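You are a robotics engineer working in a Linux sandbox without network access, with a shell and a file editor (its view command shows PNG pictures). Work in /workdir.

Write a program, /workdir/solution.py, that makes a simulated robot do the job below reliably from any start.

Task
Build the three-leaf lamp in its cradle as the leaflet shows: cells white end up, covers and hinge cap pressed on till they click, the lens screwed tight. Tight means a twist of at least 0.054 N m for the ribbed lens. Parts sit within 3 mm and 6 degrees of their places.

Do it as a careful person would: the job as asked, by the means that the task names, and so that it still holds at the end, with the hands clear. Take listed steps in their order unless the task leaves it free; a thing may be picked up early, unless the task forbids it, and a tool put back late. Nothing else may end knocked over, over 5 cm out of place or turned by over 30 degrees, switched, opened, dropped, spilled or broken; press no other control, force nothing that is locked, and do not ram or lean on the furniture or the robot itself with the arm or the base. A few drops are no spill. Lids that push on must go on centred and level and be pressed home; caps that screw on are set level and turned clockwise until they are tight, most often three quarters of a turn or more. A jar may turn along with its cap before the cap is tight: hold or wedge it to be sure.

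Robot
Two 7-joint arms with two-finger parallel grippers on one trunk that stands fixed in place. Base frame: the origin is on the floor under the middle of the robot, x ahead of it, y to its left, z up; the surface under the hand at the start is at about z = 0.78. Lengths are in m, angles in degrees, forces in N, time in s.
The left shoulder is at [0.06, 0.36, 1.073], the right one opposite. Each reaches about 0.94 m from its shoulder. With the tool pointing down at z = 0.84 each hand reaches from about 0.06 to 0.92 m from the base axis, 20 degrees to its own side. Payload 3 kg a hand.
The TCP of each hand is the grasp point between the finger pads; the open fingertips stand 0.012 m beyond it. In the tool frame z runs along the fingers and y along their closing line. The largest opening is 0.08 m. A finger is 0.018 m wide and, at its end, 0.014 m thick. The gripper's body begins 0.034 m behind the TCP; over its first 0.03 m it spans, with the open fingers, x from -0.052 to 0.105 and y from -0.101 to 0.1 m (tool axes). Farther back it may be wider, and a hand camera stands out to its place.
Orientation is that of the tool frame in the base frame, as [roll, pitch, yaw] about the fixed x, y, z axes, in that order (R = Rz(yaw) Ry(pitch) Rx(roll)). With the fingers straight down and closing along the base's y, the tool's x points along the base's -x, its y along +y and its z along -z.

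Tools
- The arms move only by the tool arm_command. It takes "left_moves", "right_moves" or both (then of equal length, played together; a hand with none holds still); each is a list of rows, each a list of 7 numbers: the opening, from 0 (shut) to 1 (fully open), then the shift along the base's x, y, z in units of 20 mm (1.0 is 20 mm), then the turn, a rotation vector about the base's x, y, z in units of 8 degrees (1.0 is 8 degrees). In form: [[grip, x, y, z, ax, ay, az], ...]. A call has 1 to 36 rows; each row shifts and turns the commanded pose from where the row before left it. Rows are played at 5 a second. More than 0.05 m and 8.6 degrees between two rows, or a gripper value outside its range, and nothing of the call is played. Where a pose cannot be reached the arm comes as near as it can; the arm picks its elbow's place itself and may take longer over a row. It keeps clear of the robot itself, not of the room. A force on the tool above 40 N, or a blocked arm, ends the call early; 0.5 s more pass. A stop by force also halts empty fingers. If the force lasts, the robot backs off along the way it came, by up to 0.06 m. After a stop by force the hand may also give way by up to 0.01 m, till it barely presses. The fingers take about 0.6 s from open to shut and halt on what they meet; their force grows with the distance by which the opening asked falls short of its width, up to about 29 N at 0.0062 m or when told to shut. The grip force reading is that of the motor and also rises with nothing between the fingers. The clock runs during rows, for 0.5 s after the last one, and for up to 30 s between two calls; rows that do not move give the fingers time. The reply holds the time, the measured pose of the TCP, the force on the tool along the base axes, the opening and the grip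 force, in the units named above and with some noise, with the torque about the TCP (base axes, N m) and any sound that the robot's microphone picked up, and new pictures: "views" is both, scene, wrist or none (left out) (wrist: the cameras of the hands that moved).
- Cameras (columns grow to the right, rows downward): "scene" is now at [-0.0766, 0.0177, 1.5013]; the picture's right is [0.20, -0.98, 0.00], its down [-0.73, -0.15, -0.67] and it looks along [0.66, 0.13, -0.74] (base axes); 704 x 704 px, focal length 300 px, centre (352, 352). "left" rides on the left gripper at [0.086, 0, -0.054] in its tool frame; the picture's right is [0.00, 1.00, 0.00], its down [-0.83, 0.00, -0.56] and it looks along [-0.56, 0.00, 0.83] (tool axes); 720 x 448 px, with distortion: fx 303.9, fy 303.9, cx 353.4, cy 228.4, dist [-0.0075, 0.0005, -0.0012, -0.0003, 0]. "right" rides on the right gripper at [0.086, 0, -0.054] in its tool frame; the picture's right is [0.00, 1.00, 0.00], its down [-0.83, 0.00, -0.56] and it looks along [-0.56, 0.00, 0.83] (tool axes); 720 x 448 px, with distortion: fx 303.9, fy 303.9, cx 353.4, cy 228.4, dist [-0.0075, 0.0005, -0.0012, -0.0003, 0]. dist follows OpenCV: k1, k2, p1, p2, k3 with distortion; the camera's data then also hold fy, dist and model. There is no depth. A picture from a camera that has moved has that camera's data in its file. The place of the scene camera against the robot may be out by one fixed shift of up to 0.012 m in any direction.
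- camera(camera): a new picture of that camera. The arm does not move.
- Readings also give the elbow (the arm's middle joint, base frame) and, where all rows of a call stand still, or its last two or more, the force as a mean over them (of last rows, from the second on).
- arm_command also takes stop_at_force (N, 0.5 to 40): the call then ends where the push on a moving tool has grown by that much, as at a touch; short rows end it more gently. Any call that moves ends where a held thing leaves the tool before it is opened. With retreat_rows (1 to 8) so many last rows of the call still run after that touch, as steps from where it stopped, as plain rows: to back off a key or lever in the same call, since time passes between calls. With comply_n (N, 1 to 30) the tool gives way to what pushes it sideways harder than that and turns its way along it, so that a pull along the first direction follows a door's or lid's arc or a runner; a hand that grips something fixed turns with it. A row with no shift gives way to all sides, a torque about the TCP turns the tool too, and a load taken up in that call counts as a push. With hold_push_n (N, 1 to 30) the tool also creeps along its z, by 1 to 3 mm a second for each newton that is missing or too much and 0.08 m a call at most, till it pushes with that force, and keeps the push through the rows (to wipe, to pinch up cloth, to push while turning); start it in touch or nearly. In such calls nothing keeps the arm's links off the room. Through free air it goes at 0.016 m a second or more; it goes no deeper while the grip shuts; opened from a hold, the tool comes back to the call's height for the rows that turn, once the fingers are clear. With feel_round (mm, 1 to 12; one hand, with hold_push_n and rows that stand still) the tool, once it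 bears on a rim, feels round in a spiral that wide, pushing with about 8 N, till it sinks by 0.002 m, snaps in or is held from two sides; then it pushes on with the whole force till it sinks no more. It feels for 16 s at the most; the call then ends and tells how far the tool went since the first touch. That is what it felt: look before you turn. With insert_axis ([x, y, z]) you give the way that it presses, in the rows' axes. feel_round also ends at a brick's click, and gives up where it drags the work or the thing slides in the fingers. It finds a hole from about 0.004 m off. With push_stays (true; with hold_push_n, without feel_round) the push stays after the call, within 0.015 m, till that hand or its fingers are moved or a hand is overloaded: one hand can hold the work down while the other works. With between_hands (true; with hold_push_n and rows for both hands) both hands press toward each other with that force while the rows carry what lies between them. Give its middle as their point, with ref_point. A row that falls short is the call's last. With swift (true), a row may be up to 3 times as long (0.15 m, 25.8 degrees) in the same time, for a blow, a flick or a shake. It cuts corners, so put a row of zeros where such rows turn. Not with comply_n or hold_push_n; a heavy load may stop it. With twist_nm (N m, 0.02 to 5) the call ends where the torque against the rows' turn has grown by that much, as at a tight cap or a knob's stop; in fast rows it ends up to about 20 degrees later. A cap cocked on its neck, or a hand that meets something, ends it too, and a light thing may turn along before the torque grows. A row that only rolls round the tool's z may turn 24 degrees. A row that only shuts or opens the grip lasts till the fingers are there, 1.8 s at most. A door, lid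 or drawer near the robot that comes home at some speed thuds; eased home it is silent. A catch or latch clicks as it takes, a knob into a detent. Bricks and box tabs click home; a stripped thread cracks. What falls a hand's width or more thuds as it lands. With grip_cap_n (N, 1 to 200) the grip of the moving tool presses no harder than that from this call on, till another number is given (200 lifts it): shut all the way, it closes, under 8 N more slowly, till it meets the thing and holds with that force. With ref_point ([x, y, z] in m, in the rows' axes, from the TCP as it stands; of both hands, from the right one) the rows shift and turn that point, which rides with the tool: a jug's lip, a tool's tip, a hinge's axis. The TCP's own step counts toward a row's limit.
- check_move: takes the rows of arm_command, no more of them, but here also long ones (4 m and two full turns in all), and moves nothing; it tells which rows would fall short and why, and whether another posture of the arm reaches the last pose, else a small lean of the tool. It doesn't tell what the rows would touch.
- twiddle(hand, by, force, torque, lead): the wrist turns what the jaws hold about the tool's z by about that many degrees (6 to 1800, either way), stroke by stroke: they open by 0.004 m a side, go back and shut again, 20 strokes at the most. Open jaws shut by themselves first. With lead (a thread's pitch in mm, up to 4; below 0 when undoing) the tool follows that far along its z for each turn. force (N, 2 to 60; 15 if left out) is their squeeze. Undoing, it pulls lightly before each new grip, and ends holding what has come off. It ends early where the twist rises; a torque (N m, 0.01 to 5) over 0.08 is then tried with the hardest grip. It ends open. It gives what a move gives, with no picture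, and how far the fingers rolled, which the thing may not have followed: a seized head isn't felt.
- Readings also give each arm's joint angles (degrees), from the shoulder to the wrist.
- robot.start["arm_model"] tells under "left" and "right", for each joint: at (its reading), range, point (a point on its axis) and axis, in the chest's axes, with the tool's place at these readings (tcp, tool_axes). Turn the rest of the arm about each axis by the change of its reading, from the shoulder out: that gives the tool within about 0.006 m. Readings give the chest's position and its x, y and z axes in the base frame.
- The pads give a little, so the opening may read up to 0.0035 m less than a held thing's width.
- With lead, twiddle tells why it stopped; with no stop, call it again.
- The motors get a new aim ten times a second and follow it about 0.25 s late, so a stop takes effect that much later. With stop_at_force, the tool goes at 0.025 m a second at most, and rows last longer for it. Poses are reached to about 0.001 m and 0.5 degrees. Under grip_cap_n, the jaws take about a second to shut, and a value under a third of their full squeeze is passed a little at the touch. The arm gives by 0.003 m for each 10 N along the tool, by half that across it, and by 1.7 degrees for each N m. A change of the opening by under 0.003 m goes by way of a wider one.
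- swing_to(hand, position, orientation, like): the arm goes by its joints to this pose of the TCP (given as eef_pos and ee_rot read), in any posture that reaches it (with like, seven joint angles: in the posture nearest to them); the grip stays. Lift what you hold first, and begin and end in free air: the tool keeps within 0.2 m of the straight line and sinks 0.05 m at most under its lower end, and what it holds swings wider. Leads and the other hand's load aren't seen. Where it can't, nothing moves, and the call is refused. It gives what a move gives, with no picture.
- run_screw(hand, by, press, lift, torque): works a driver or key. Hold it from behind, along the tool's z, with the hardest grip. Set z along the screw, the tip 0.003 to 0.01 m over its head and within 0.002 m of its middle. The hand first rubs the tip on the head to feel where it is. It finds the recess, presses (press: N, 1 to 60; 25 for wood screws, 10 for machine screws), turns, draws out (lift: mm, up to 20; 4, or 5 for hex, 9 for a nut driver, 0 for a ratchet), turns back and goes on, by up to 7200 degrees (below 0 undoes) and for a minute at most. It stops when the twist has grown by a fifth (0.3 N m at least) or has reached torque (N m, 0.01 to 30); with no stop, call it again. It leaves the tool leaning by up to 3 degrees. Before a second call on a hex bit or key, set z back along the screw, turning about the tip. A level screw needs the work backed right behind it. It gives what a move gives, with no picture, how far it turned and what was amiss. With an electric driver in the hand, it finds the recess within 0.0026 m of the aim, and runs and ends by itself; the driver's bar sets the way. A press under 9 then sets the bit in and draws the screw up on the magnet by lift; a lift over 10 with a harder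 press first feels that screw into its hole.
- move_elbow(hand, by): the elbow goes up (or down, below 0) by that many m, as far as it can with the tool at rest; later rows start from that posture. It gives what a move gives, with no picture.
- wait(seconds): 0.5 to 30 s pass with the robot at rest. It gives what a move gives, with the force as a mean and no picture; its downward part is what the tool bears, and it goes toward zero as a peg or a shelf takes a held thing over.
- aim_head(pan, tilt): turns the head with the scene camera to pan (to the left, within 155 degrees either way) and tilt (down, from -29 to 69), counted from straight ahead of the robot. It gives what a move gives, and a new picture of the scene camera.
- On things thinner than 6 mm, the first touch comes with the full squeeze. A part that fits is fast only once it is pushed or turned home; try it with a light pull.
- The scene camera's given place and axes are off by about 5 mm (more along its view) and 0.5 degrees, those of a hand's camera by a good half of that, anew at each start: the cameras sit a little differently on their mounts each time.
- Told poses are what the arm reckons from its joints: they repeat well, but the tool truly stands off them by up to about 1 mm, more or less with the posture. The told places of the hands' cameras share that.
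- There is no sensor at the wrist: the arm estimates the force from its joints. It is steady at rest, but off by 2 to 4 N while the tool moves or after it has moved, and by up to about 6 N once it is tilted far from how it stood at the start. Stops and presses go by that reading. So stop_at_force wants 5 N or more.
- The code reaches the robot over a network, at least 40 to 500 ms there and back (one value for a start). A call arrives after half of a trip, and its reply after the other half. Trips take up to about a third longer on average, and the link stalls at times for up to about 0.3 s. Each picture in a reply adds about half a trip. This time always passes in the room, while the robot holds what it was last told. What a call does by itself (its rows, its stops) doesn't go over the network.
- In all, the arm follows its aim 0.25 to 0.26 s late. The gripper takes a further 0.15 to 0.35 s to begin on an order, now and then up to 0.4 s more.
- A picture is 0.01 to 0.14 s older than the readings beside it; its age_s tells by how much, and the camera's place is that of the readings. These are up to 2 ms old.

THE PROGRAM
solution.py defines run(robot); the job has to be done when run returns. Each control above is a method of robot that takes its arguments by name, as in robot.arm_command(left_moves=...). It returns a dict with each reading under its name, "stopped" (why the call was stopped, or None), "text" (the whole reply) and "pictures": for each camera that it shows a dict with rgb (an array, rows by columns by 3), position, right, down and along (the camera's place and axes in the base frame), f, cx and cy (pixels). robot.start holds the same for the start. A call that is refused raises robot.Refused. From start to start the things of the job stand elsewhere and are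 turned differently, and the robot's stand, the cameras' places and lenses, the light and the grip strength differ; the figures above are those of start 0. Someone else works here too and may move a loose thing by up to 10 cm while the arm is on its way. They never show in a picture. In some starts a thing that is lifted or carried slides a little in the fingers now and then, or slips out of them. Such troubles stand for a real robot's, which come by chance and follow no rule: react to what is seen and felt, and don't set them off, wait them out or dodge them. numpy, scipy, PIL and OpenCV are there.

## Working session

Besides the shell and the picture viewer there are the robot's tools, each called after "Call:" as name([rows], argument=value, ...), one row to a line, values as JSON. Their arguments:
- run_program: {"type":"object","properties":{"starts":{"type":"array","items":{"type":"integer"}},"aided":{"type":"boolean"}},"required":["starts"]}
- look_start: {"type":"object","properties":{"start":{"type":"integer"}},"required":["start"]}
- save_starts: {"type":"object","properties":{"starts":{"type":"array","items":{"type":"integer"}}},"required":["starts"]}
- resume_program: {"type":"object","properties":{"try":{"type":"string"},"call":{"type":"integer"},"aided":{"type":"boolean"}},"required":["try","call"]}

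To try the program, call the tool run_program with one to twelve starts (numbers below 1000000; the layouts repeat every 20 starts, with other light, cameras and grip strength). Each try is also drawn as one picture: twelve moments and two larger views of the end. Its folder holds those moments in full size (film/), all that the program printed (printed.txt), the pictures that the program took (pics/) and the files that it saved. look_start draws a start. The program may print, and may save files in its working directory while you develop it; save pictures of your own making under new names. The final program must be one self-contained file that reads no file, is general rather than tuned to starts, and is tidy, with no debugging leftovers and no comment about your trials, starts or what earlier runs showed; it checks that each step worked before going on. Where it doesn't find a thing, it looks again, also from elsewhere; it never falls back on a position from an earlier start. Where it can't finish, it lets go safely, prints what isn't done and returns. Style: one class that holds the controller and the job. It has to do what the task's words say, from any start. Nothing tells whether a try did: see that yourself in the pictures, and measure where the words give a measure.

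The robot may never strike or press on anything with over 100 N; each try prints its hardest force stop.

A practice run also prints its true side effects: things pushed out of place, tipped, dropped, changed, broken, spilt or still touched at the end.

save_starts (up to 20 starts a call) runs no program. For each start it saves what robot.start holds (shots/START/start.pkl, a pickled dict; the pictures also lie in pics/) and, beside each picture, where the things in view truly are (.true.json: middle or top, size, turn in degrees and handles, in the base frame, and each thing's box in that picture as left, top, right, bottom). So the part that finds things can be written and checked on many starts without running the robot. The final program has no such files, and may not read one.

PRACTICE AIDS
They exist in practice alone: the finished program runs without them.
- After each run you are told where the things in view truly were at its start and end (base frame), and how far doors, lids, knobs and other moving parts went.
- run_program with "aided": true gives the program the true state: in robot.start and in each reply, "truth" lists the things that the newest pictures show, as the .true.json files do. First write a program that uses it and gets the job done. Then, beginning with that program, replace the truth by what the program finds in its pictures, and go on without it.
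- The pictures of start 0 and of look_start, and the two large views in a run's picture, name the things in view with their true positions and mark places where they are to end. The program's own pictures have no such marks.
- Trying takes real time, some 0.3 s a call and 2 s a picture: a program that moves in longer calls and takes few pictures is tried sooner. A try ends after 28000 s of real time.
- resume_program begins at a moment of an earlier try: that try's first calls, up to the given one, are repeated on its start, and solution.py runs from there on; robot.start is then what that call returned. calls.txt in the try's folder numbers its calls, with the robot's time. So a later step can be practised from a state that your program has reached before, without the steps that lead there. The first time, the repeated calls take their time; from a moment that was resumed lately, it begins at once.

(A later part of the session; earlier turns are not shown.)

```bash
cd /workdir; cat src/a_geom.py src/b_models.py
```

```text
"""Builds the three-leaf lamp in its cradle with two arms and their hand cameras.

Lengths are in mm and angles in degrees. A pose is a 4 x 4 matrix in the base frame.
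Every part is modelled as a few convex solids; the same models serve to find the parts in
pictures, to measure how they sit in the fingers, and to keep the hands clear of things.
"""
from collections import Counter
from contextlib import suppress
from functools import lru_cache, partial
from itertools import islice, product
from types import SimpleNamespace as Record

import cv2
import numpy as np
from numpy.linalg import inv, norm
from scipy.spatial import ConvexHull
from scipy.spatial.transform import Rotation


# ---------------------------------------------------------------- poses

def shift(x=0.0, y=0.0, z=0.0):
    pose = np.eye(4)
    pose[:3, 3] = x, y, z
    return pose


def spin(vector):
    """The turn about the origin by a rotation vector."""
    pose = np.eye(4)
    pose[:3, :3] = cv2.Rodrigues(np.radians(np.asarray(vector, float)))[0]
    return pose


def turn(axis, angle):
    return spin([angle * (axis == name) for name in "xyz"])


def rotvec(pose):
    return Rotation.from_matrix(pose[:3, :3]).as_rotvec(degrees=True)


def carry(pose, points):
    """Points given in the frame of the pose, as seen from outside it."""
    return np.asarray(points) @ pose[:3, :3].T + pose[:3, 3]


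def placed(pose, point):
    """The orientation of pose, at point."""
    return shift(*(np.asarray(point) - pose[:3, 3])) @ pose


def angle_between(a, b):
    return np.degrees(np.arctan2(norm(np.cross(a, b)), np.dot(a, b)))


def unit(vectors):
    return vectors / np.maximum(norm(vectors, axis=-1, keepdims=True), 1e-9)


def heading(vector):
    return np.degrees(np.arctan2(vector[1], vector[0]))


def wrap(angle, period=360.0):
    return (angle + period / 2) % period - period / 2


def facing(direction):
    """The shortest turn that takes z to the direction."""
    return spin(unit(np.cross(UP, direction) + (1e-8, 0, 0)) * angle_between(UP, direction))


UP = np.array([0.0, 0.0, 1.0])
DOWN = turn("y", 180)


# ---------------------------------------------------------------- solids

COLOURS = ["any", "orange", "purple", "white", "dark", "tan", "bright"]


def solid(points, colour=None, hides=True):
    """A convex solid. Without a colour its edges are not looked for in pictures."""
    return Record(points=np.asarray(points, float), colour=colour, hides=hides)


def box(xs, ys, zs, colour=None):
    return solid([(x, y, z) for x in xs for y in ys for z in zs], colour)


def ring(radius, z, sides=36):
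    angles = np.linspace(0, 2 * np.pi, sides, endpoint=False)
    radius *= 2 / (1 + np.cos(np.pi / sides))
    return np.c_[radius * np.cos(angles), radius * np.sin(angles), np.full(sides, z)]


def lathe(profile, colour=None, sides=36, hides=True):
    """A round solid from pairs of radius and height."""
    return solid(np.vstack([ring(radius, z, sides) for radius, z in profile]), colour, hides)


def outline(length, width, corner, z):
    """A rectangle with round corners."""
    arc = [(np.cos(a), np.sin(a)) for a in np.linspace(0, np.pi / 2, 4)]
    quarter = np.array([(length / 2 + corner * (c - 1), width / 2 + corner * (s - 1), z) for c, s in arc])
    half = np.vstack([quarter, quarter[::-1] * (-1, 1, 1)])
    return np.vstack([half, half * (-1, -1, 1)])


def slab(length, width, corner, profile, colour, hides=True):
    """A plate with round corners from pairs of inset and height."""
    layers = [outline(length - 2 * inset, width - 2 * inset, corner - inset, z) for inset, z in profile]
    return solid(np.vstack(layers), colour, hides)


def moved(pose, solids):
    return [solid(carry(pose, s.points), s.colour, s.hides) for s in solids]


def threefold(solids):
    return [s for angle in (0, 120, 240) for s in moved(turn("z", angle), solids)]


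def loop(points, normal=UP):
    """A closed line that shows on a face, as edges."""
    return [(a, b, normal, normal) for a, b in zip(points, np.roll(points, -1, axis=0))]


def hull_edges(hull):
    """Each edge of a hull as its two ends and the normals of its two faces."""
    for face, neighbours in enumerate(hull.neighbors):
        for corner, other in enumerate(neighbours):
            first, second = hull.equations[[face, other], :3]
            if other > face and first @ second < 0.99999:
                a, b = hull.points[np.delete(hull.simplices[face], corner)]
                yield a, b, first, second


def edge_points(edges, colour):
    """Rows of point, step along the edge, the normals of its two faces, and colour."""
    rows = [np.empty((0, 13))]
    for a, b, first, second in edges:
        count = max(1, round(norm(b - a) / 1.2))
        points = a + np.outer((np.arange(count) + 0.5) / count, b - a)
        rows.append(np.c_[points, np.tile(np.r_[(b - a) / count, first, second, COLOURS.index(colour)], (count, 1))])
    return np.vstack(rows)


def flush(rows, hull):
    """Which edge points show no edge, because the hull carries one of their faces on."""
    def inside(one, two):
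        points = rows[:, :3] + 0.3 * (one * rows[:, 6:9] + two * rows[:, 9:12])
        return (points @ hull.equations[:, :3].T + hull.equations[:, 3]).max(1) < 0

    return (inside(1, -1) | inside(-1, 1)) & ~inside(1, 1)


def skin(hull, spacing):
    """Points spread over the faces of a hull."""
    points = []
    for corners in hull.points[hull.simplices]:
        apex = np.argmax(norm(np.roll(corners, 1, 0) - np.roll(corners, -1, 0), axis=1))
        a, b, c = np.roll(corners, -apex, 0)
        u, v = np.meshgrid(*(np.linspace(0, 1, int(norm(p - a) / spacing) + 2) for p in (b, c)))
        points.append(a + np.c_[u[u + v < 1.001], v[u + v < 1.001]] @ np.array([b - a, c - a]))
    points = np.vstack(points)
    return points[np.unique((points / (0.6 * spacing)).round(), axis=0, return_index=True)[1]]


def shape(solids, marks=(), mark_colour="any", spacing=3.0):
    """Solids and marks, with their planes, points along their edges and points on their skin."""
    hulls = [ConvexHull(s.points) for s in solids]
    rows = [edge_points(marks, mark_colour)]
    for s, hull in zip(solids, hulls):
        if s.colour:
            own = edge_points(hull_edges(hull), s.colour)
            for other, other_hull in zip(solids, hulls):
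                if other is not s and other.colour == s.colour:
                    own = own[~flush(own, other_hull)]
            rows.append(own)
    rows = np.vstack(rows)
    bend = (rows[:, 6:9] * rows[:, 9:12]).sum(1)
    planes = [np.unique(hull.equations.round(4), axis=0) for s, hull in zip(solids, hulls) if s.hides]
    corners = np.vstack([s.points for s in solids])
    middle = (corners.min(0) + corners.max(0)) / 2 * (0, 0, 1)
    return Record(
        solids=solids, corners=corners, low=corners.min(0), high=corners.max(0), middle=middle,
        radius=norm(corners - middle, axis=1).max(),
        planes=np.vstack(planes).astype(np.float32), starts=np.cumsum([0] + [len(p) for p in planes[:-1]]),
        points=rows[:, :3], steps=rows[:, 3:6], first=rows[:, 6:9], second=rows[:, 9:12], colours=rows[:, 12],
        sharp=(bend < 0.6) | (bend > 0.99999), main=np.bincount(rows[:, 12].astype(int), minlength=1).argmax(),
        skin=np.vstack([skin(hull, spacing) for hull in hulls]) if spacing else corners)


def thing(kind, form, pose):
    """Something in the room. merit tells how well pictures bore it out, refusals how often no grip was found."""
    return Record(kind=kind, form=form, pose=pose, merit=0.7, flat=False, refusals=0)


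def centre(item):
    return carry(item.pose, item.form.middle)


def distances(form, points):
    """How far points (in the frame of the form) lie outside it; negative inside."""
    heights = points.astype(np.float32) @ form.planes[:, :3].T + form.planes[:, 3]
    return np.maximum.reduceat(heights, form.starts, axis=1).min(1)


def hidden(points, eye, item, margin):
    """Which points the item, grown by margin, hides from the eye."""
    back = inv(item.pose)
    points, eye, form = carry(back, points), carry(back, eye), item.form
    rays, to_middle = points - eye, form.middle - eye
    along = np.clip(rays @ to_middle / (rays * rays).sum(1), 0, 1)
    result = norm(along[:, None] * rays - to_middle, axis=1) < form.radius + 1
    if result.any():
        near = points[result].astype(np.float32) @ form.planes[:, :3].T + form.planes[:, 3] - margin
        far = (form.planes[:, :3] @ eye + form.planes[:, 3] - margin).astype(np.float32)
        cross = near / np.where(near == far, 1, near - far)
        enter = np.where(near > 0, np.where(far > 0, 2, cross), 0)
        leave = np.where(far > 0, np.where(near > 0, -1, cross), 1)
        result[result] = (np.maximum.reduceat(enter, form.starts, axis=1)
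                          < np.minimum.reduceat(leave, form.starts, axis=1)).any(1)
    return result


def overlap(item, other):
    """The share of the item that lies within the other's bounds."""
    points = carry(inv(other.pose) @ item.pose, 0.7 * item.form.skin + 0.3 * item.form.middle)
    return ((points > other.form.low) & (points < other.form.high)).all(1).mean()


def clearance(points, things, enough):
    """How far the points stay from the things, up to enough; negative where they reach in."""
    least = enough
    for item in things:
        local = carry(inv(item.pose), points)
        local = local[((local > item.form.low - enough) & (local < item.form.high + enough)).all(1)]
        if len(local):
            least = min(least, float(distances(item.form, local).min()))
    return least


# ---------------------------------------------------------------- models

HUB_RING = (82, 208)


def hub_form():
    fork = []
    for ys in ((4.6, 7.5), (-7.5, -4.6)):
        foot = [(x, y, z) for y in ys for x, z in ((26, 58.6), (37.7, 58.6), (41.5, 62.4), (41.5, 65.6), (26, 65.6))]
        fork += [solid(foot, "orange"), *(box(xs, ys, (65.6, 72.4), "orange") for xs in ((26, 32.2), (36, 41.5)))]
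    body = [(15.2, 27), (25.7, 34.8), (28, 39.4), (28, 71.8)]
    holes = [edge for angle in (60, 180, 300)
             for edge in loop(carry(turn("z", angle) @ shift(x=14.5), ring(7.4, 71.8, 20)))]
    return shape([lathe([(4.5, 0), (12.9, 7.5), (12.9, 27)], "any", 24), lathe(body),
                  lathe(body + [(24.2, 75)], "orange", hides=False), *threefold(fork)], holes + loop(ring(22.9, 75)))


def cell_form():
    return shape([lathe([(5.8, 0), (7, 1.2), (7, 42.6)], "purple", 24), lathe([(7, 42.6), (7, 47.2)], "white", 24),
                  lathe([(7, 47.2), (7, 48), (6.6, 48.4)], "purple", 24)], loop(ring(4.6, 48.4, 20)), spacing=2)


def leaf_form():
    walls = [box((-41, 41), (17.5 * s, 19.5 * s), (1, 12.5)) for s in (-1, 1)]
    walls += [box((39.5 * s, 41.5 * s), (-18, 18), (1, 12.5)) for s in (-1, 1)]
    pin = moved(shift(50.8, 0, 7.5) @ turn("x", 90),
                [lathe([(1.5, 3.8 * s), (1.5, 9.1 * s)], "white", 12) for s in (-1, 1)])
    lug = box((41.9, 54.6), (-3.8, 3.8), (4.3, 11.4), "dark")
    body = slab(84, 40, 4.5, [(2.7, 0), (0.8, 0.8), (0, 2.7), (0, 12.3), (0.7, 13)], "dark", hides=False)
    return shape([body, box((-40, 40), (-18, 18), (0.5, 3)), lug, *walls, *pin], loop(outline(77.4, 33.4, 2, 12.8)))


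def strip_form():
    return shape([box((-37, 37), (-15, 15), (0, 1.6), "white"), box((-4, 4), (-6, 6), (1.6, 5.2), "dark")])


def cover_form():
    return shape([slab(84, 40, 3.2, [(1.7, 4), (0.5, 4.5), (0, 5.7), (0, 10.5), (0.75, 12.25), (2.5, 13)], "white"),
                  box((-38, 38), (-16, 16), (0, 4), "white")])


def cap_form():
    return shape([lathe([(41, 0), (41, 2)], "orange", 48), lathe([(26.9, 2), (26.9, 18), (26, 19)], "orange"),
                  lathe([(22.1, 19), (22.1, 25.6)], "orange"), lathe([(19.6, 25.6), (19.6, 26.3)], "white")],
                 loop(ring(24.5, 0), -UP))


def lens_form():
    return shape([lathe([(25.5, 0), (25.5, 16.3), (23.8, 19.6), (19, 23.3), (11, 25.4), (3, 26)], "white")],
                 loop(ring(22.5, 0), -UP))


def cradle_form():
    arm = [box((22, 124), (-19.9, 19.9), (7.7, 8), "white"), box((62.3, 120), (-12.9, 12.9), (8, 69.2), "tan"),
           box((108.3, 120), (-24.3, 24.3), (62, 69.2), "tan"),
           *(box((108.3, 120), (21.3 * s, 24.3 * s), (69.2, 75.2), "tan") for s in (-1, 1))]
    pins = [s for y in (-11, 11) for s in moved(shift(36.2, y), [lathe([(2.4, 8), (2.4, 71)], "any", 10)])]
    return shape([lathe([(34, 7.7), (34, 8)], "white"), lathe([(21.9, 8), (21.9, 34)], "tan"), *pins, *threefold(arm)],
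                 loop(ring(13.4, 34)))


def finger_solids(opening):
    tip = list(product((-9, 9), (0, 14.5), (-6, 12)))
    link = [(x, y, z) for x in (-10, 10) for y, z in ((8, -6), (14.5, -6), (27, -22), (27, -34), (11, -34), (11, -22))]
    return [solid(np.add(points, (0, opening / 2, 0)) * (1, side, 1)) for points in (tip, link) for side in (-1, 1)]


@lru_cache(maxsize=None)
def finger_form(opening):
    return shape(finger_solids(opening), spacing=3.5)


def body_form():
    """The gripper's body with its cameras and the wrist, in the tool frame."""
    def prism(section, half_width):
        return solid([(x, y, z) for x, z in section for y in (-half_width, half_width)])

    return shape([prism([(x * side, z) for x, z in ((17, -34), (22, -48), (22, -105)) for side in (-1, 1)], 101),
                  box((-31, 31), (-45, 45), (-105, -70)), box((-52, -20), (-17, 17), (-85, -46)),
                  prism([(97, -50), (77, -63), (111, -70), (91, -84)], 17),
                  prism([(85, -66), (91, -76), (20, -88), (28, -104)], 6),
                  lathe([(46, -250), (46, -105)], sides=10), box((-30, 30), (-95, 95), (-150, -105))], spacing=8)


def pad_form(opening):
    """The borders of the black finger pads as the hand's camera sees them."""
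    lines = [((9, 9.3, -5), (9, 9.3, 7.5), (1, 1, 0)), ((7, 8.75, -6), (-8, 8.75, -6), (0, 1, -1.5)),
             ((9, 0, 8.55), (9, 8, 8.55), (1, 0, 0.9)), ((-9.3, 1, -6), (-9.3, 7.5, -6), (-0.4, 0, -1))]
    marks = [((np.add(a, (0, opening / 2, 0))) * side, np.add(b, (0, opening / 2, 0)) * side, *[unit(out * side)] * 2)
             for a, b, out in lines for side in np.array([(1, 1, 1), (1, -1, 1)])]
    return shape([box((-1, 1), (-1, 1), (-1, 1))], marks, "dark")


def holders_form():
    """The rings and risers on the board that the hub, the cells and the strips come in."""
    sizes = [(*HUB_RING, 19.8, 24), (-48, 155, 11.4, 16), (-48, 200, 11.4, 16), (-48, 245, 11.4, 16)]
    rings = [s for x, y, radius, top in sizes
             for s in moved(shift(x, y), [lathe([(radius, 0), (radius, top)], "tan", 20)])]
    risers = [box((x - 10, x + 10), (y - 5, y + 5), (0, 9.5), "tan") for x in (-54, 24, 102) for y in (-229, -181)]
    return shape(rings + risers, spacing=None)


def leaflet_form():
    face = [(x, y, z) for y in (-210, 210) for x, z in ((0, 0), (0, 4), (167, 265), (171, 263), (6, 0))]
    return shape([solid(face, "white"), box((3, 190), (-210, 210), (0, 2), "white")], spacing=None)


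def surroundings_form():
    """The press, its button and the trays of other work, all to be kept clear of."""
    return shape([box((255, 560), (-570, -380), (-8, 500)), box((256, 336), (-382, -301), (-8, 59)),
                  box((277, 315), (-360, -322), (59, 80)), box((233, 258), (-362, -330), (-8, 30)),
                  box((262, 340), (-310, -255), (-8, 65)),
                  box((-100, 240), (-900, -575), (-8, 30)), box((-100, 240), (765, 1000), (-8, 90)),
                  box((320, 700), (330, 1000), (-8, 65))], spacing=None)


# The cradle's frame serves for all that is fixed: the board, its holders, the bench with its rails, the surroundings.
FORMS = {
    "hub": hub_form(), "cell": cell_form(), "leaf": leaf_form(), "strip": strip_form(), "cover": cover_form(),
    "cap": cap_form(), "lens": lens_form(), "cradle": cradle_form(), "holders": holders_form(),
    "body": body_form(), "pads": pad_form(80), "leaflet": leaflet_form(), "surroundings": surroundings_form(),
    "board": shape([box((-96, 144), (-380, 380), (-8, 0), "tan"), box((-96, 144), (-380, 380), (-60, 0))],
                   spacing=None),
    "bench": shape([box((-135, 700), (-1000, 1000), (-80, -8))], spacing=None),
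    "rails": shape([box(xs, (-1000, 1000), (-9, -8), "white") for xs in ((-150, -131), (223, 245))], spacing=None)}
```

```bash
cd /workdir; sed -n 128,200p src/b_models.py; cat src/c_vision.py
```

```text
# ---------------------------------------------------------------- pictures

BOARD_RGB = np.array([165.0, 150.0, 120.0])


def ramp(value, low, high):
    return np.clip((value - low) / (high - low), 0, 1)


def make_view(picture, eye, gain):
    """An undistorted, white-balanced picture with its gradients and a map for each colour."""
    lens = np.array([[picture["f"], 0, picture["cx"]], [0, picture.get("fy", picture["f"]), picture["cy"]], [0, 0, 1]])
    size = picture["rgb"].shape[1::-1]
    distortion = np.array(picture.get("dist", np.zeros(5)), float)
    maps = cv2.initUndistortRectifyMap(lens, distortion, None, lens, size, cv2.CV_32FC1)
    rgb = cv2.remap(picture["rgb"].astype(np.float32), *maps, cv2.INTER_CUBIC, borderMode=cv2.BORDER_REPLICATE)
    rgb = np.maximum(rgb, 0) * np.float32(gain)
    smooth = cv2.GaussianBlur(rgb, (0, 0), 0.7)
    level = cv2.GaussianBlur(rgb.mean(2), (0, 0), 4)[..., None] + 25
    slopes = [cv2.Scharr(smooth, cv2.CV_32F, dx, 1 - dx) / 32 / level for dx in (1, 0)]
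    return Record(rgb=rgb, lens=lens, size=size, eye=eye, slopes=slopes, colours=colour_maps(rgb), fingers=[])


def colour_maps(rgb):
    """For each of the COLOURS, how much each pixel has it, from 0 to 1."""
    def tints(blur):
        image = cv2.GaussianBlur(rgb, (0, 0), blur)
        red, green, blue = np.log(image + 6).transpose(2, 0, 1)
        return image.mean(2), red - green, blue - green

    light, red, blue = tints(0.8)
    orange = ramp(red, 0.4, 0.6) * ramp(blue, 0.0, -0.15)
    purple = ramp(blue, 0.18, 0.33) * ramp(red, 0.03, 0.13)
    white = ramp(light, 70, 110) * ramp(blue - red, -0.21, -0.13) * ramp(red, -0.2, -0.12) * ramp(blue, 0.25, 0.15)
    tan = ramp(light, 50, 80) * ramp(blue - red, -0.15, -0.22) * ramp(red, 0.3, 0.2) * ramp(red, -0.05, 0.02)
    light, red, blue = tints(1.5)
    dark = ramp(light, 150, 115) * ramp(blue - red, -0.13, -0.03) * ramp(red, -0.2, -0.1) * ramp(blue, 0.25, 0.15)
    return np.stack([np.ones_like(light), orange, purple, white, dark, tan, ramp(light, 65, 95)]).astype(np.float32)


def project(view, points):
    local = carry(inv(view.eye), points)
    return local[..., :2] / np.maximum(local[..., 2:], 1) * np.diag(view.lens)[:2] + view.lens[:2, 2]


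def at_height(view, pixels, z):
    """Where the rays through pixels meet the level z."""
    pixels = np.asarray(pixels, float)
    flat = (pixels - view.lens[:2, 2]) / np.diag(view.lens)[:2]
    rays = np.concatenate([flat, np.ones_like(flat[..., :1])], -1) @ view.eye[:3, :3].T
    return view.eye[:3, 3] + rays * (z - view.eye[2, 3]) / np.minimum(rays[..., 2:], -1e-3)


def sample(image, pixels):
    return cv2.remap(image, pixels.astype(np.float32), None, cv2.INTER_LINEAR)


def in_frame(view, pixels, border=3):
    return ((pixels > border) & (pixels < np.array(view.size) - 1 - border)).all(-1)


def standing(things):
    """Those things that can hide others."""
    return [item for item in things if item.kind not in ("bench", "board")]


def visible_edges(items, view, others, limit):
    """Points on those edges of the items that should show in the view, with their normals in the picture."""
    eye, rows = view.eye[:3, 3], []
    for item in items:
        form = item.form
        rays = carry(inv(item.pose), eye) - form.points
        first, second = (rays * form.first).sum(1) > 0, (rays * form.second).sum(1) > 0
        keep = (first != second) | (first & form.sharp)
        rim = (first != second) & (form.colours == form.main)
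        steps, outward = (v[keep] @ item.pose[:3, :3].T for v in (form.steps, form.first + form.second))
        rows.append(np.c_[carry(item.pose, form.points[keep]), steps, outward, rim[keep], form.colours[keep]])
    rows = np.vstack(rows)
    pixels = project(view, rows[:, :3])
    steps = project(view, rows[:, :3] + rows[:, 3:6]) - pixels
    normals = unit(steps[:, ::-1] * (1, -1))
    normals[((project(view, rows[:, :3] + 0.1 * rows[:, 6:9]) - pixels) * normals).sum(1) < 0] *= -1
    lengths = norm(steps, axis=1) * in_frame(view, pixels) * (carry(inv(view.eye), rows[:, :3])[:, 2] > 15)
    spacing = max(1.5, lengths.sum() / limit)
    counts = np.diff(np.floor(np.cumsum(lengths) / spacing), prepend=0)
    index = np.flatnonzero(counts)
    for item in items:
        index = index[~hidden(rows[index, :3], eye, item, -0.15)]
    unhindered = len(index)
    for item in standing(others) + view.fingers:
        index = index[~hidden(rows[index, :3], eye, item, 0.6)]
    return Record(points=rows[index, :3], pixels=pixels[index], normals=normals[index], rim=rows[index, 9] > 0,
                  colours=rows[index, 10].astype(int), lengths=counts[index] * spacing,
                  shown=len(index) / max(unhindered, 1))


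def edge_profiles(view, edges, reach):
    """How much each pixel across an edge point looks like that edge, from 0 to 1, and the raw slopes."""
    offsets = np.arange(-reach, reach + 1)
    normals = edges.normals[:, None]
    pixels = edges.pixels[:, None] + offsets[:, None] * normals
    dx, dy = (sample(slope, pixels) for slope in view.slopes)
    across = norm(dx * normals[..., :1] + dy * normals[..., 1:], axis=2)
    along = norm(dx * normals[..., 1:] - dy * normals[..., :1], axis=2)
    slope = np.maximum(across - along, 0).astype(np.float32)
    peak = slope / (cv2.dilate(slope, np.ones((1, 5))) + 1e-6)
    strength = slope ** 2 / (slope ** 2 + 0.035 ** 2) * peak ** 3
    x, y = np.clip((pixels - 2.5 * normals).round().astype(int), 0, np.array(view.size) - 1).transpose(2, 0, 1)
    inside = view.colours[edges.colours[:, None], y, x]
    return (strength * (0.4 + 0.6 * inside)).astype(np.float32), across


def edge_motion(view, edges, frame):
    """How many pixels each edge point moves across its edge per mm and degree of motion in frame."""
    local = carry(inv(view.eye), edges.points)
    scaled = edges.normals * np.diag(view.lens)[:2] / local[:, 2:]
    pull = np.c_[scaled, -(scaled * local[:, :2]).sum(1) / local[:, 2]] @ view.eye[:3, :3].T @ frame[:3, :3]
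    return np.c_[pull, np.radians(np.cross(carry(inv(frame), edges.points), pull))]


def search_step(profiles, motion, weights, guess, spread, share):
    """The motion that puts most edge points on edges: a random search that narrows down."""
    rng = np.random.default_rng(0)
    reach = profiles.shape[1] // 2
    rows = np.arange(len(motion)) * profiles.shape[1] + reach
    mean, root, best = np.zeros(6), np.diag(spread * share), np.zeros((1, 6))
    for blur in np.geomspace(max(reach / 9, 1), 0.8, 6):
        soft = cv2.dilate(profiles, np.ones((1, 2 * int(blur) + 1)))
        soft = cv2.GaussianBlur(soft, (2 * int(2 * blur) + 1, 1), blur)
        soft[:, [0, -1]] = 0
        steps = np.vstack([best, mean + rng.standard_normal((500, 6)) @ root.T])
        moves = np.clip(np.rint(steps @ motion.T), -reach, reach).astype(int)
        scores = soft.ravel()[rows + moves] @ weights - 0.006 * (((steps + guess) / spread) ** 2).sum(1)
        best = steps[np.argsort(-scores)[:30]]
        mean = best[:10].mean(0)
        root = 1.2 * np.linalg.cholesky(np.cov(best.T) + np.diag((0.01 * spread) ** 2))
    return best[0]


def polish_step(profiles, slopes, motion, lengths, guess, spread):
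    """The robust least-squares motion that takes each edge point to the nearest edge."""
    reach = profiles.shape[1] // 2
    offsets, rows = np.arange(-reach, reach + 1), np.arange(len(motion))
    found = np.argmax((profiles * np.exp(-offsets ** 2 / 12))[:, 1:-1], axis=1) + 1
    before, at, after = (slopes[rows, found + k] for k in (-1, 0, 1))
    misses = offsets[found] + np.clip(0.5 * (after - before) / np.maximum(2 * at - before - after, 1e-6), -0.7, 0.7)
    noise = np.hypot(0.35, 0.12 * norm(motion[:, :3], axis=1))
    step = np.zeros(6)
    for width in (3, 2, 1.5, 1.5):
        outlying = 1 + ((misses - motion @ step) / noise / width) ** 2
        weights = profiles[rows, found] * lengths / 15 / noise ** 2 / outlying ** 2
        information = motion.T @ (weights[:, None] * motion) + np.diag(spread ** -2.0)
        step = np.linalg.solve(information, motion.T @ (weights * misses) - guess / spread ** 2)
    return step


def fit(items, views, others, spread, axes=np.eye(4), pivot=None):
    """Moves the items as one till their edges lie on those of the views.

    spread is how far they may be off: 3 x mm along the axes, 3 x degrees about the pivot (else their middle).
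    The result holds the motion, the moved items and how well the pictures bear them out.
    """
    spread = np.array(spread, float)
    frame = placed(axes, np.mean([centre(item) for item in items], axis=0) if pivot is None else pivot)
    guess = np.zeros(6)
    for share in (1.0, 0.35, 0, 0, None):
        motion = frame @ shift(*guess[:3]) @ spin(guess[3:]) @ inv(frame)
        trial = [thing(item.kind, item.form, motion @ item.pose) for item in items]
        seen = [(view, visible_edges(trial, view, others, 400)) for view in views]
        seen = [(view, edges) for view, edges in seen if len(edges.points) > 5]
        if not seen:
            return Record(motion=np.eye(4), items=items, support=0.0, detail=0.0, length=0.0, shown=0.0)
        moves = np.vstack([edge_motion(view, edges, frame @ shift(*guess[:3])) for view, edges in seen])
        lengths = np.concatenate([edges.lengths for _, edges in seen])
        rims = np.concatenate([edges.rim for _, edges in seen])
        reach = int(np.clip(2.5 * (share or 0) * np.percentile(norm(moves * spread, axis=1), 90), 5, 70))
        profiles, slopes = (np.vstack(part) for part in zip(*(edge_profiles(*pair, reach) for pair in seen)))
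        weights = lengths * np.where(rims, 1, 0.6)
        if share:
            guess += search_step(profiles, moves, weights / weights.sum(), guess, spread, share)
        elif share == 0:
            guess += polish_step(profiles, slopes, moves, weights, guess, spread)
    hits = profiles[:, reach - 1:reach + 2].max(1) * lengths
    return Record(motion=motion, items=trial, support=hits[rims].sum() / (lengths[rims].sum() + 10),
                  detail=(hits - 0.2 * lengths)[~rims].sum() / lengths.sum(), length=weights.sum(),
                  shown=max(edges.shown for _, edges in seen))


def best_fit(rivals):
    """The fit that the pictures bear out best. The likeliest comes first: each later one must be clearly better."""
    full = min(max(rival.length for rival in rivals), 1.15 * rivals[0].length) + 1
    return rivals[np.argmax([(rival.support + 0.5 * rival.detail) * min(rival.length / full, 1) - 0.07 * index
                             for index, rival in enumerate(rivals)])]
```

```bash
cd /workdir; cat src/d_detect.py
```

```text
# ---------------------------------------------------------------- finding parts

def lying(tilts, step, period=360, rolls=(0,)):
    return [turn("z", yaw) @ turn("y", tilt) @ turn("z", roll)
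            for tilt in tilts for roll in rolls for yaw in range(0, period, step)]


NESTS_IN = {"hub": ("holders", "cradle"), "cell": ("holders", "hub"), "cap": ("hub", "cell"), "lens": ("cap",)}
BOARD_Z = 788.0
COUNT = {"hub": 1, "cell": 3, "leaf": 3, "strip": 3, "cover": 3, "cap": 1, "lens": 1}
PARTS = [(kind, index) for kind, count in COUNT.items() for index in range(count)]
RESTS = {
    "hub": lying((0, 180), 15, 120) + lying((62, 90), 20, rolls=(0, 60)),
    "cell": lying((0, 180), 360) + lying((50, 90), 15),
    "leaf": lying((0, 180), 12) + [pose @ turn("x", 90 * side) for pose in lying((0,), 15) for side in (-1, 1)],
    "strip": lying((0, 180), 12, 180),
    "cover": lying((0, 180), 12, 180) + [pose @ turn("x", 90) for pose in lying((0,), 15)],
    "cap": lying((0, 180), 360) + lying((129,), 30),
    "lens": lying((0, 180), 360) + lying((90,), 30)}


def outlines(item, view):
    """Each solid of the item as its colour and its outline in the picture, the farthest first."""
    to_eye, found = inv(view.eye) @ item.pose, []
    for s in item.form.solids:
        local = carry(to_eye, s.points)
        front, back = local[local[:, 2] > 10][:, None], local[local[:, 2] <= 10]
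        if len(front):
            cuts = front + (back - front) * (front[..., 2:] - 10) / (front[..., 2:] - back[:, 2:])
            local = np.vstack([front[:, 0], cuts.reshape(-1, 3)])
            pixels = local[:, :2] / local[:, 2:] * np.diag(view.lens)[:2] + view.lens[:2, 2]
            found.append((norm(local.mean(0)), s.colour, cv2.convexHull(pixels.round().astype(np.int32))[:, 0]))
    return [(colour, polygon) for _, colour, polygon in sorted(found, key=lambda entry: -entry[0])]


def evidence(view, colour, known):
    """For each pixel, from -1 to 1, whether it shows something new of that colour; 0 where that can't be told."""
    other, same, rails = np.zeros((3, *view.size[::-1]), np.uint8)
    for item in standing(known) + view.fingers:
        for own, polygon in outlines(item, view):
            masks = own == colour or item.kind in ("fingers", "body")
            cv2.fillConvexPoly(same if masks else rails if item.kind == "rails" else other, polygon, 1)
    signs = 2 * view.colours[COLOURS.index(colour)] * (1 - rails * view.colours[COLOURS.index("white")]) - 1
    signs[(other > 0) & (signs < 0)] = 0
    signs[cv2.dilate(same, np.ones((3, 3))) > 0] = 0
    return signs


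def template(item, view):
    """The item as it would show: its top left corner, a colour for each pixel, and weights for its key colour."""
    polygons = [entry for entry in outlines(item, view) if entry[0]]
    corners = np.vstack([polygon for _, polygon in polygons] or [(0, 0)])
    low, size = corners.min(0) - 5, np.minimum(np.ptp(corners, axis=0) + 11, 700)
    colours = np.zeros(size[::-1], np.uint8)
    for colour, polygon in polygons:
        cv2.fillConvexPoly(colours, polygon - low, COLOURS.index(colour))
    inside = np.uint8(colours == item.form.main)
    around = cv2.dilate(inside, np.ones((11, 11))) - inside
    return low, colours, np.float32(0.6 * inside / max(inside.sum(), 1) - 0.4 * around / max(around.sum(), 1))


def cut_out(image, low, shape):
    return cv2.warpAffine(image, np.float32(np.c_[np.eye(2), -low]), (int(shape[1]), int(shape[0])))


def guesses(kind, view, signs, seed, level):
    """The ways in which a part may lie on that level near the seed pixel, each with how well its outline matches."""
    form = FORMS[kind]
    for rest in RESTS[kind]:
        middle = carry(rest, form.middle)
        height = level + middle[2] - carry(rest, form.corners)[:, 2].min()
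        point = at_height(view, seed, height)
        slack = int(0.7 * form.radius * view.lens[0, 0] / max(norm(point - view.eye[:3, 3]), 100))
        low, _, weights = template(thing(kind, form, placed(rest, point - middle)), view)
        window = cut_out(signs, low - slack, np.add(weights.shape, 2 * slack))
        _, score, _, offset = cv2.minMaxLoc(cv2.matchTemplate(window, weights, cv2.TM_CCORR))
        point = at_height(view, np.add(seed, offset) - slack, height)
        yield score + 0.06 * rest[2, 2], thing(kind, form, placed(rest, point - middle))


def unrest(item, known):
    """How far the item floats above the known things or sinks into them."""
    points = carry(item.pose, item.form.skin)
    sunk = -clearance(points, [other for other in known if other.kind not in NESTS_IN.get(item.kind, ())], 0)
    return max(sunk, clearance(points, known, 20))


def judged(item, views, signs, known, eye, flat=False):
    """The item fitted to the views, with a merit up to about 1 for how its edges and colours match and how it rests."""
    freedom = [(3, 3, 0.2, 0.15, 0.15, 5)] if flat else [(3, 3, 9, 7, 7, 7), facing(centre(item) - eye)]
    result = fit([item], views, known, *freedom)
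    item, match, told, spots = result.items[0], 0.0, 0.15, []
    for view, own in zip(views, signs):
        low, colours, weights = template(item, view)
        window = cut_out(own, low, weights.shape)
        match, told = match + (weights * window).sum(), told + abs(weights[window != 0]).sum()
        for colour in set(np.unique(colours)) - {0, item.form.main}:
            spots += list(cut_out(view.colours[colour], low, weights.shape)[(colours == colour) & (window != 0)] - 0.3)
    item.shown, item.flat = result.shown, flat
    looks = np.sqrt(result.support * max(match / told, 0)) + 0.4 * result.detail + 0.25 * sum(spots) / (len(spots) + 15)
    item.merit = looks + 0.03 * item.pose[2, 2] + 0.07 * flat - 0.025 * max(unrest(item, known) - 2, 0)
    return item


def about_middle(item, turns):
    """The item's pose after each of these turns about its middle."""
    return [item.pose @ shift(*item.form.middle) @ one @ shift(*-item.form.middle) for one in turns]


def flips(kind):
    """The half turns that a part's outline does not tell apart."""
    return [turn(axis, 180) for axis in ("xyz" if kind == "leaf" else "x")]


def laid_flat(item, poses, eye, known):
    """Those poses, made level and moved along the line of sight till the part rests on something known."""
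    top = known[0].pose[2, 3]
    for pose in poses:
        rest = inv(facing(pose[:3, 2] * np.sign(pose[2, 2]))) @ placed(pose, (0, 0, 0))
        middle, ray = carry(rest, item.form.middle), carry(pose, item.form.middle) - eye
        for level in top + np.array([-8, 0, 9.5][:2 + (item.kind == "strip")]):
            height = level + middle[2] - carry(rest, item.form.corners)[:, 2].min()
            flat = placed(rest, eye + ray * (height - eye[2]) / ray[2] - middle)
            near = abs(pose[2, 2]) > 0.9 and abs(height - eye[2] - ray[2]) < 16
            if near and unrest(thing(item.kind, item.form, flat), known) < 3:
                yield flat


def best_variant(item, views, signs, known, eye):
    """The item, or the same turned over, end for end, nearer, farther, flat or tipped: what suits the views best."""
    def best(poses, flat):
        others = [judged(thing(item.kind, item.form, pose), views, signs, known, eye, flat) for pose in poses]
        return max([item] + others, key=lambda other: other.merit)

    ray, ways_up = unit(centre(item) - eye), [np.eye(4)] + flips(item.kind)
    item = best(about_middle(item, ways_up[1:]) + [shift(*(step * ray)) @ item.pose for step in (0, -12, 12)], False)
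    if item.kind == "hub":
        item = best(about_middle(item, [turn("z", roll) for roll in range(15, 120, 15)]), False)
        item = best([item.pose], False)
    item = best(laid_flat(item, about_middle(item, ways_up), eye, known), True)
    if 0.5 < item.merit < 0.7:
        item = best(about_middle(item, [turn(axis, tip) for axis in "xy" for tip in (-22, 22)]), False)
        item = best(about_middle(item, ways_up), False)
    return item


def find_parts(views, colour, kinds, known, levels):
    """The parts of these kinds, all of one colour, that the views show beside the known things.

    levels(view, pixel) gives the heights on which a part may lie there.
    """
    found, signs = [], [evidence(view, colour, known) for view in views]
    for index, view in enumerate(views):
        open_area = cv2.GaussianBlur(signs[index], (0, 0), 2) > 0.3
        seeds = cv2.distanceTransform(np.uint8(open_area), cv2.DIST_L2, 3)
        while seeds.max() > (2 if colour == "purple" else 5):
            _, width, _, seed = cv2.minMaxLoc(seeds)
            cv2.circle(seeds, seed, int(10 + 1.5 * width), 0, -1)
            options = [option for level in levels(view, seed) for kind in kinds
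                       for option in guesses(kind, view, signs[index], seed, level)]
            options.sort(key=lambda option: -option[0])
            rivals = []
            for score, item in options:
                tried = [norm(rotvec(inv(rival.pose) @ item.pose)) for rival in rivals if rival.kind == item.kind]
                if score < max(0.25, options[0][0] - 0.25):
                    break
                if len(tried) < 7 and min(tried, default=180) > 25:
                    rivals.append(judged(item, views, signs, known + found, view.eye[:3, 3]))
            best = max(rivals, key=lambda item: item.merit, default=None)
            if best and best.merit > 0.3:
                best = best_variant(best, views, signs, known + found, view.eye[:3, 3])
            if best and best.merit > 0.5:
                found.append(best)
                signs = [evidence(other, colour, known + found) for other in views]
                seeds[signs[index] == 0] = 0
    return found


def band_shows(cell, views):
    """Whether a band breaks the cell's purple just below its upper end."""
    shares = []
    for view, z in product(views, np.arange(42.0, 47.5, 0.5)):
        points = carry(cell.pose, ring(7, z))
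        front = (unit(view.eye[:3, 3] - points) * unit(points - points.mean(0))).sum(1)
        shares.append(sample(view.colours[cell.form.main], project(view, points[np.argsort(-front)[:7]])[None]).mean())
    return min(shares) < 0.35


def find_board(views):
    """The rough pose of the bright board on the dark bench, but for a half turn."""
    xs, ys, size = np.arange(100.0, 1100, 5), np.arange(-900.0, 900, 5), np.ptp(FORMS["board"].corners, axis=0)[:2]
    grid = np.stack(np.meshgrid(xs, ys, BOARD_Z), -1)[:, :, 0]
    signs = np.zeros(grid.shape[:2], np.float32)
    for view in views:
        signs += sample(evidence(view, "bright", []), project(view, grid))
    options = []
    for yaw in range(-90, 90, 2):
        frames = [np.int32(cv2.boxPoints(((90, 90), tuple((size + margin) / 5), yaw)).round()) for margin in (0, 50)]
        inner, outer = (cv2.fillConvexPoly(np.zeros((181, 181), np.float32), frame, 1) for frame in frames)
        weights = inner / inner.sum() - (outer - inner) / (outer - inner).sum()
        scores = cv2.filter2D(np.clip(signs, -1, 1), -1, weights, borderType=cv2.BORDER_CONSTANT)
        _, score, _, (column, row) = cv2.minMaxLoc(scores)
        options.append((score, shift(*grid[row, column]) @ turn("z", yaw)))
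    return max(options, key=lambda option: option[0])[1]


def board_gain(views, board):
    """The factors for red, green and blue that give the board its usual colour."""
    points = carry(board, [(x, y, 0) for x in range(-80, 130, 15) for y in range(-360, 361, 15)])[None]
    colours = []
    for view in views:
        pixels = project(view, points)
        colours.append(sample(view.rgb, pixels)[sample(evidence(view, "bright", []), pixels) > 0.5])
    return BOARD_RGB / np.median(np.vstack(colours), axis=0)
```

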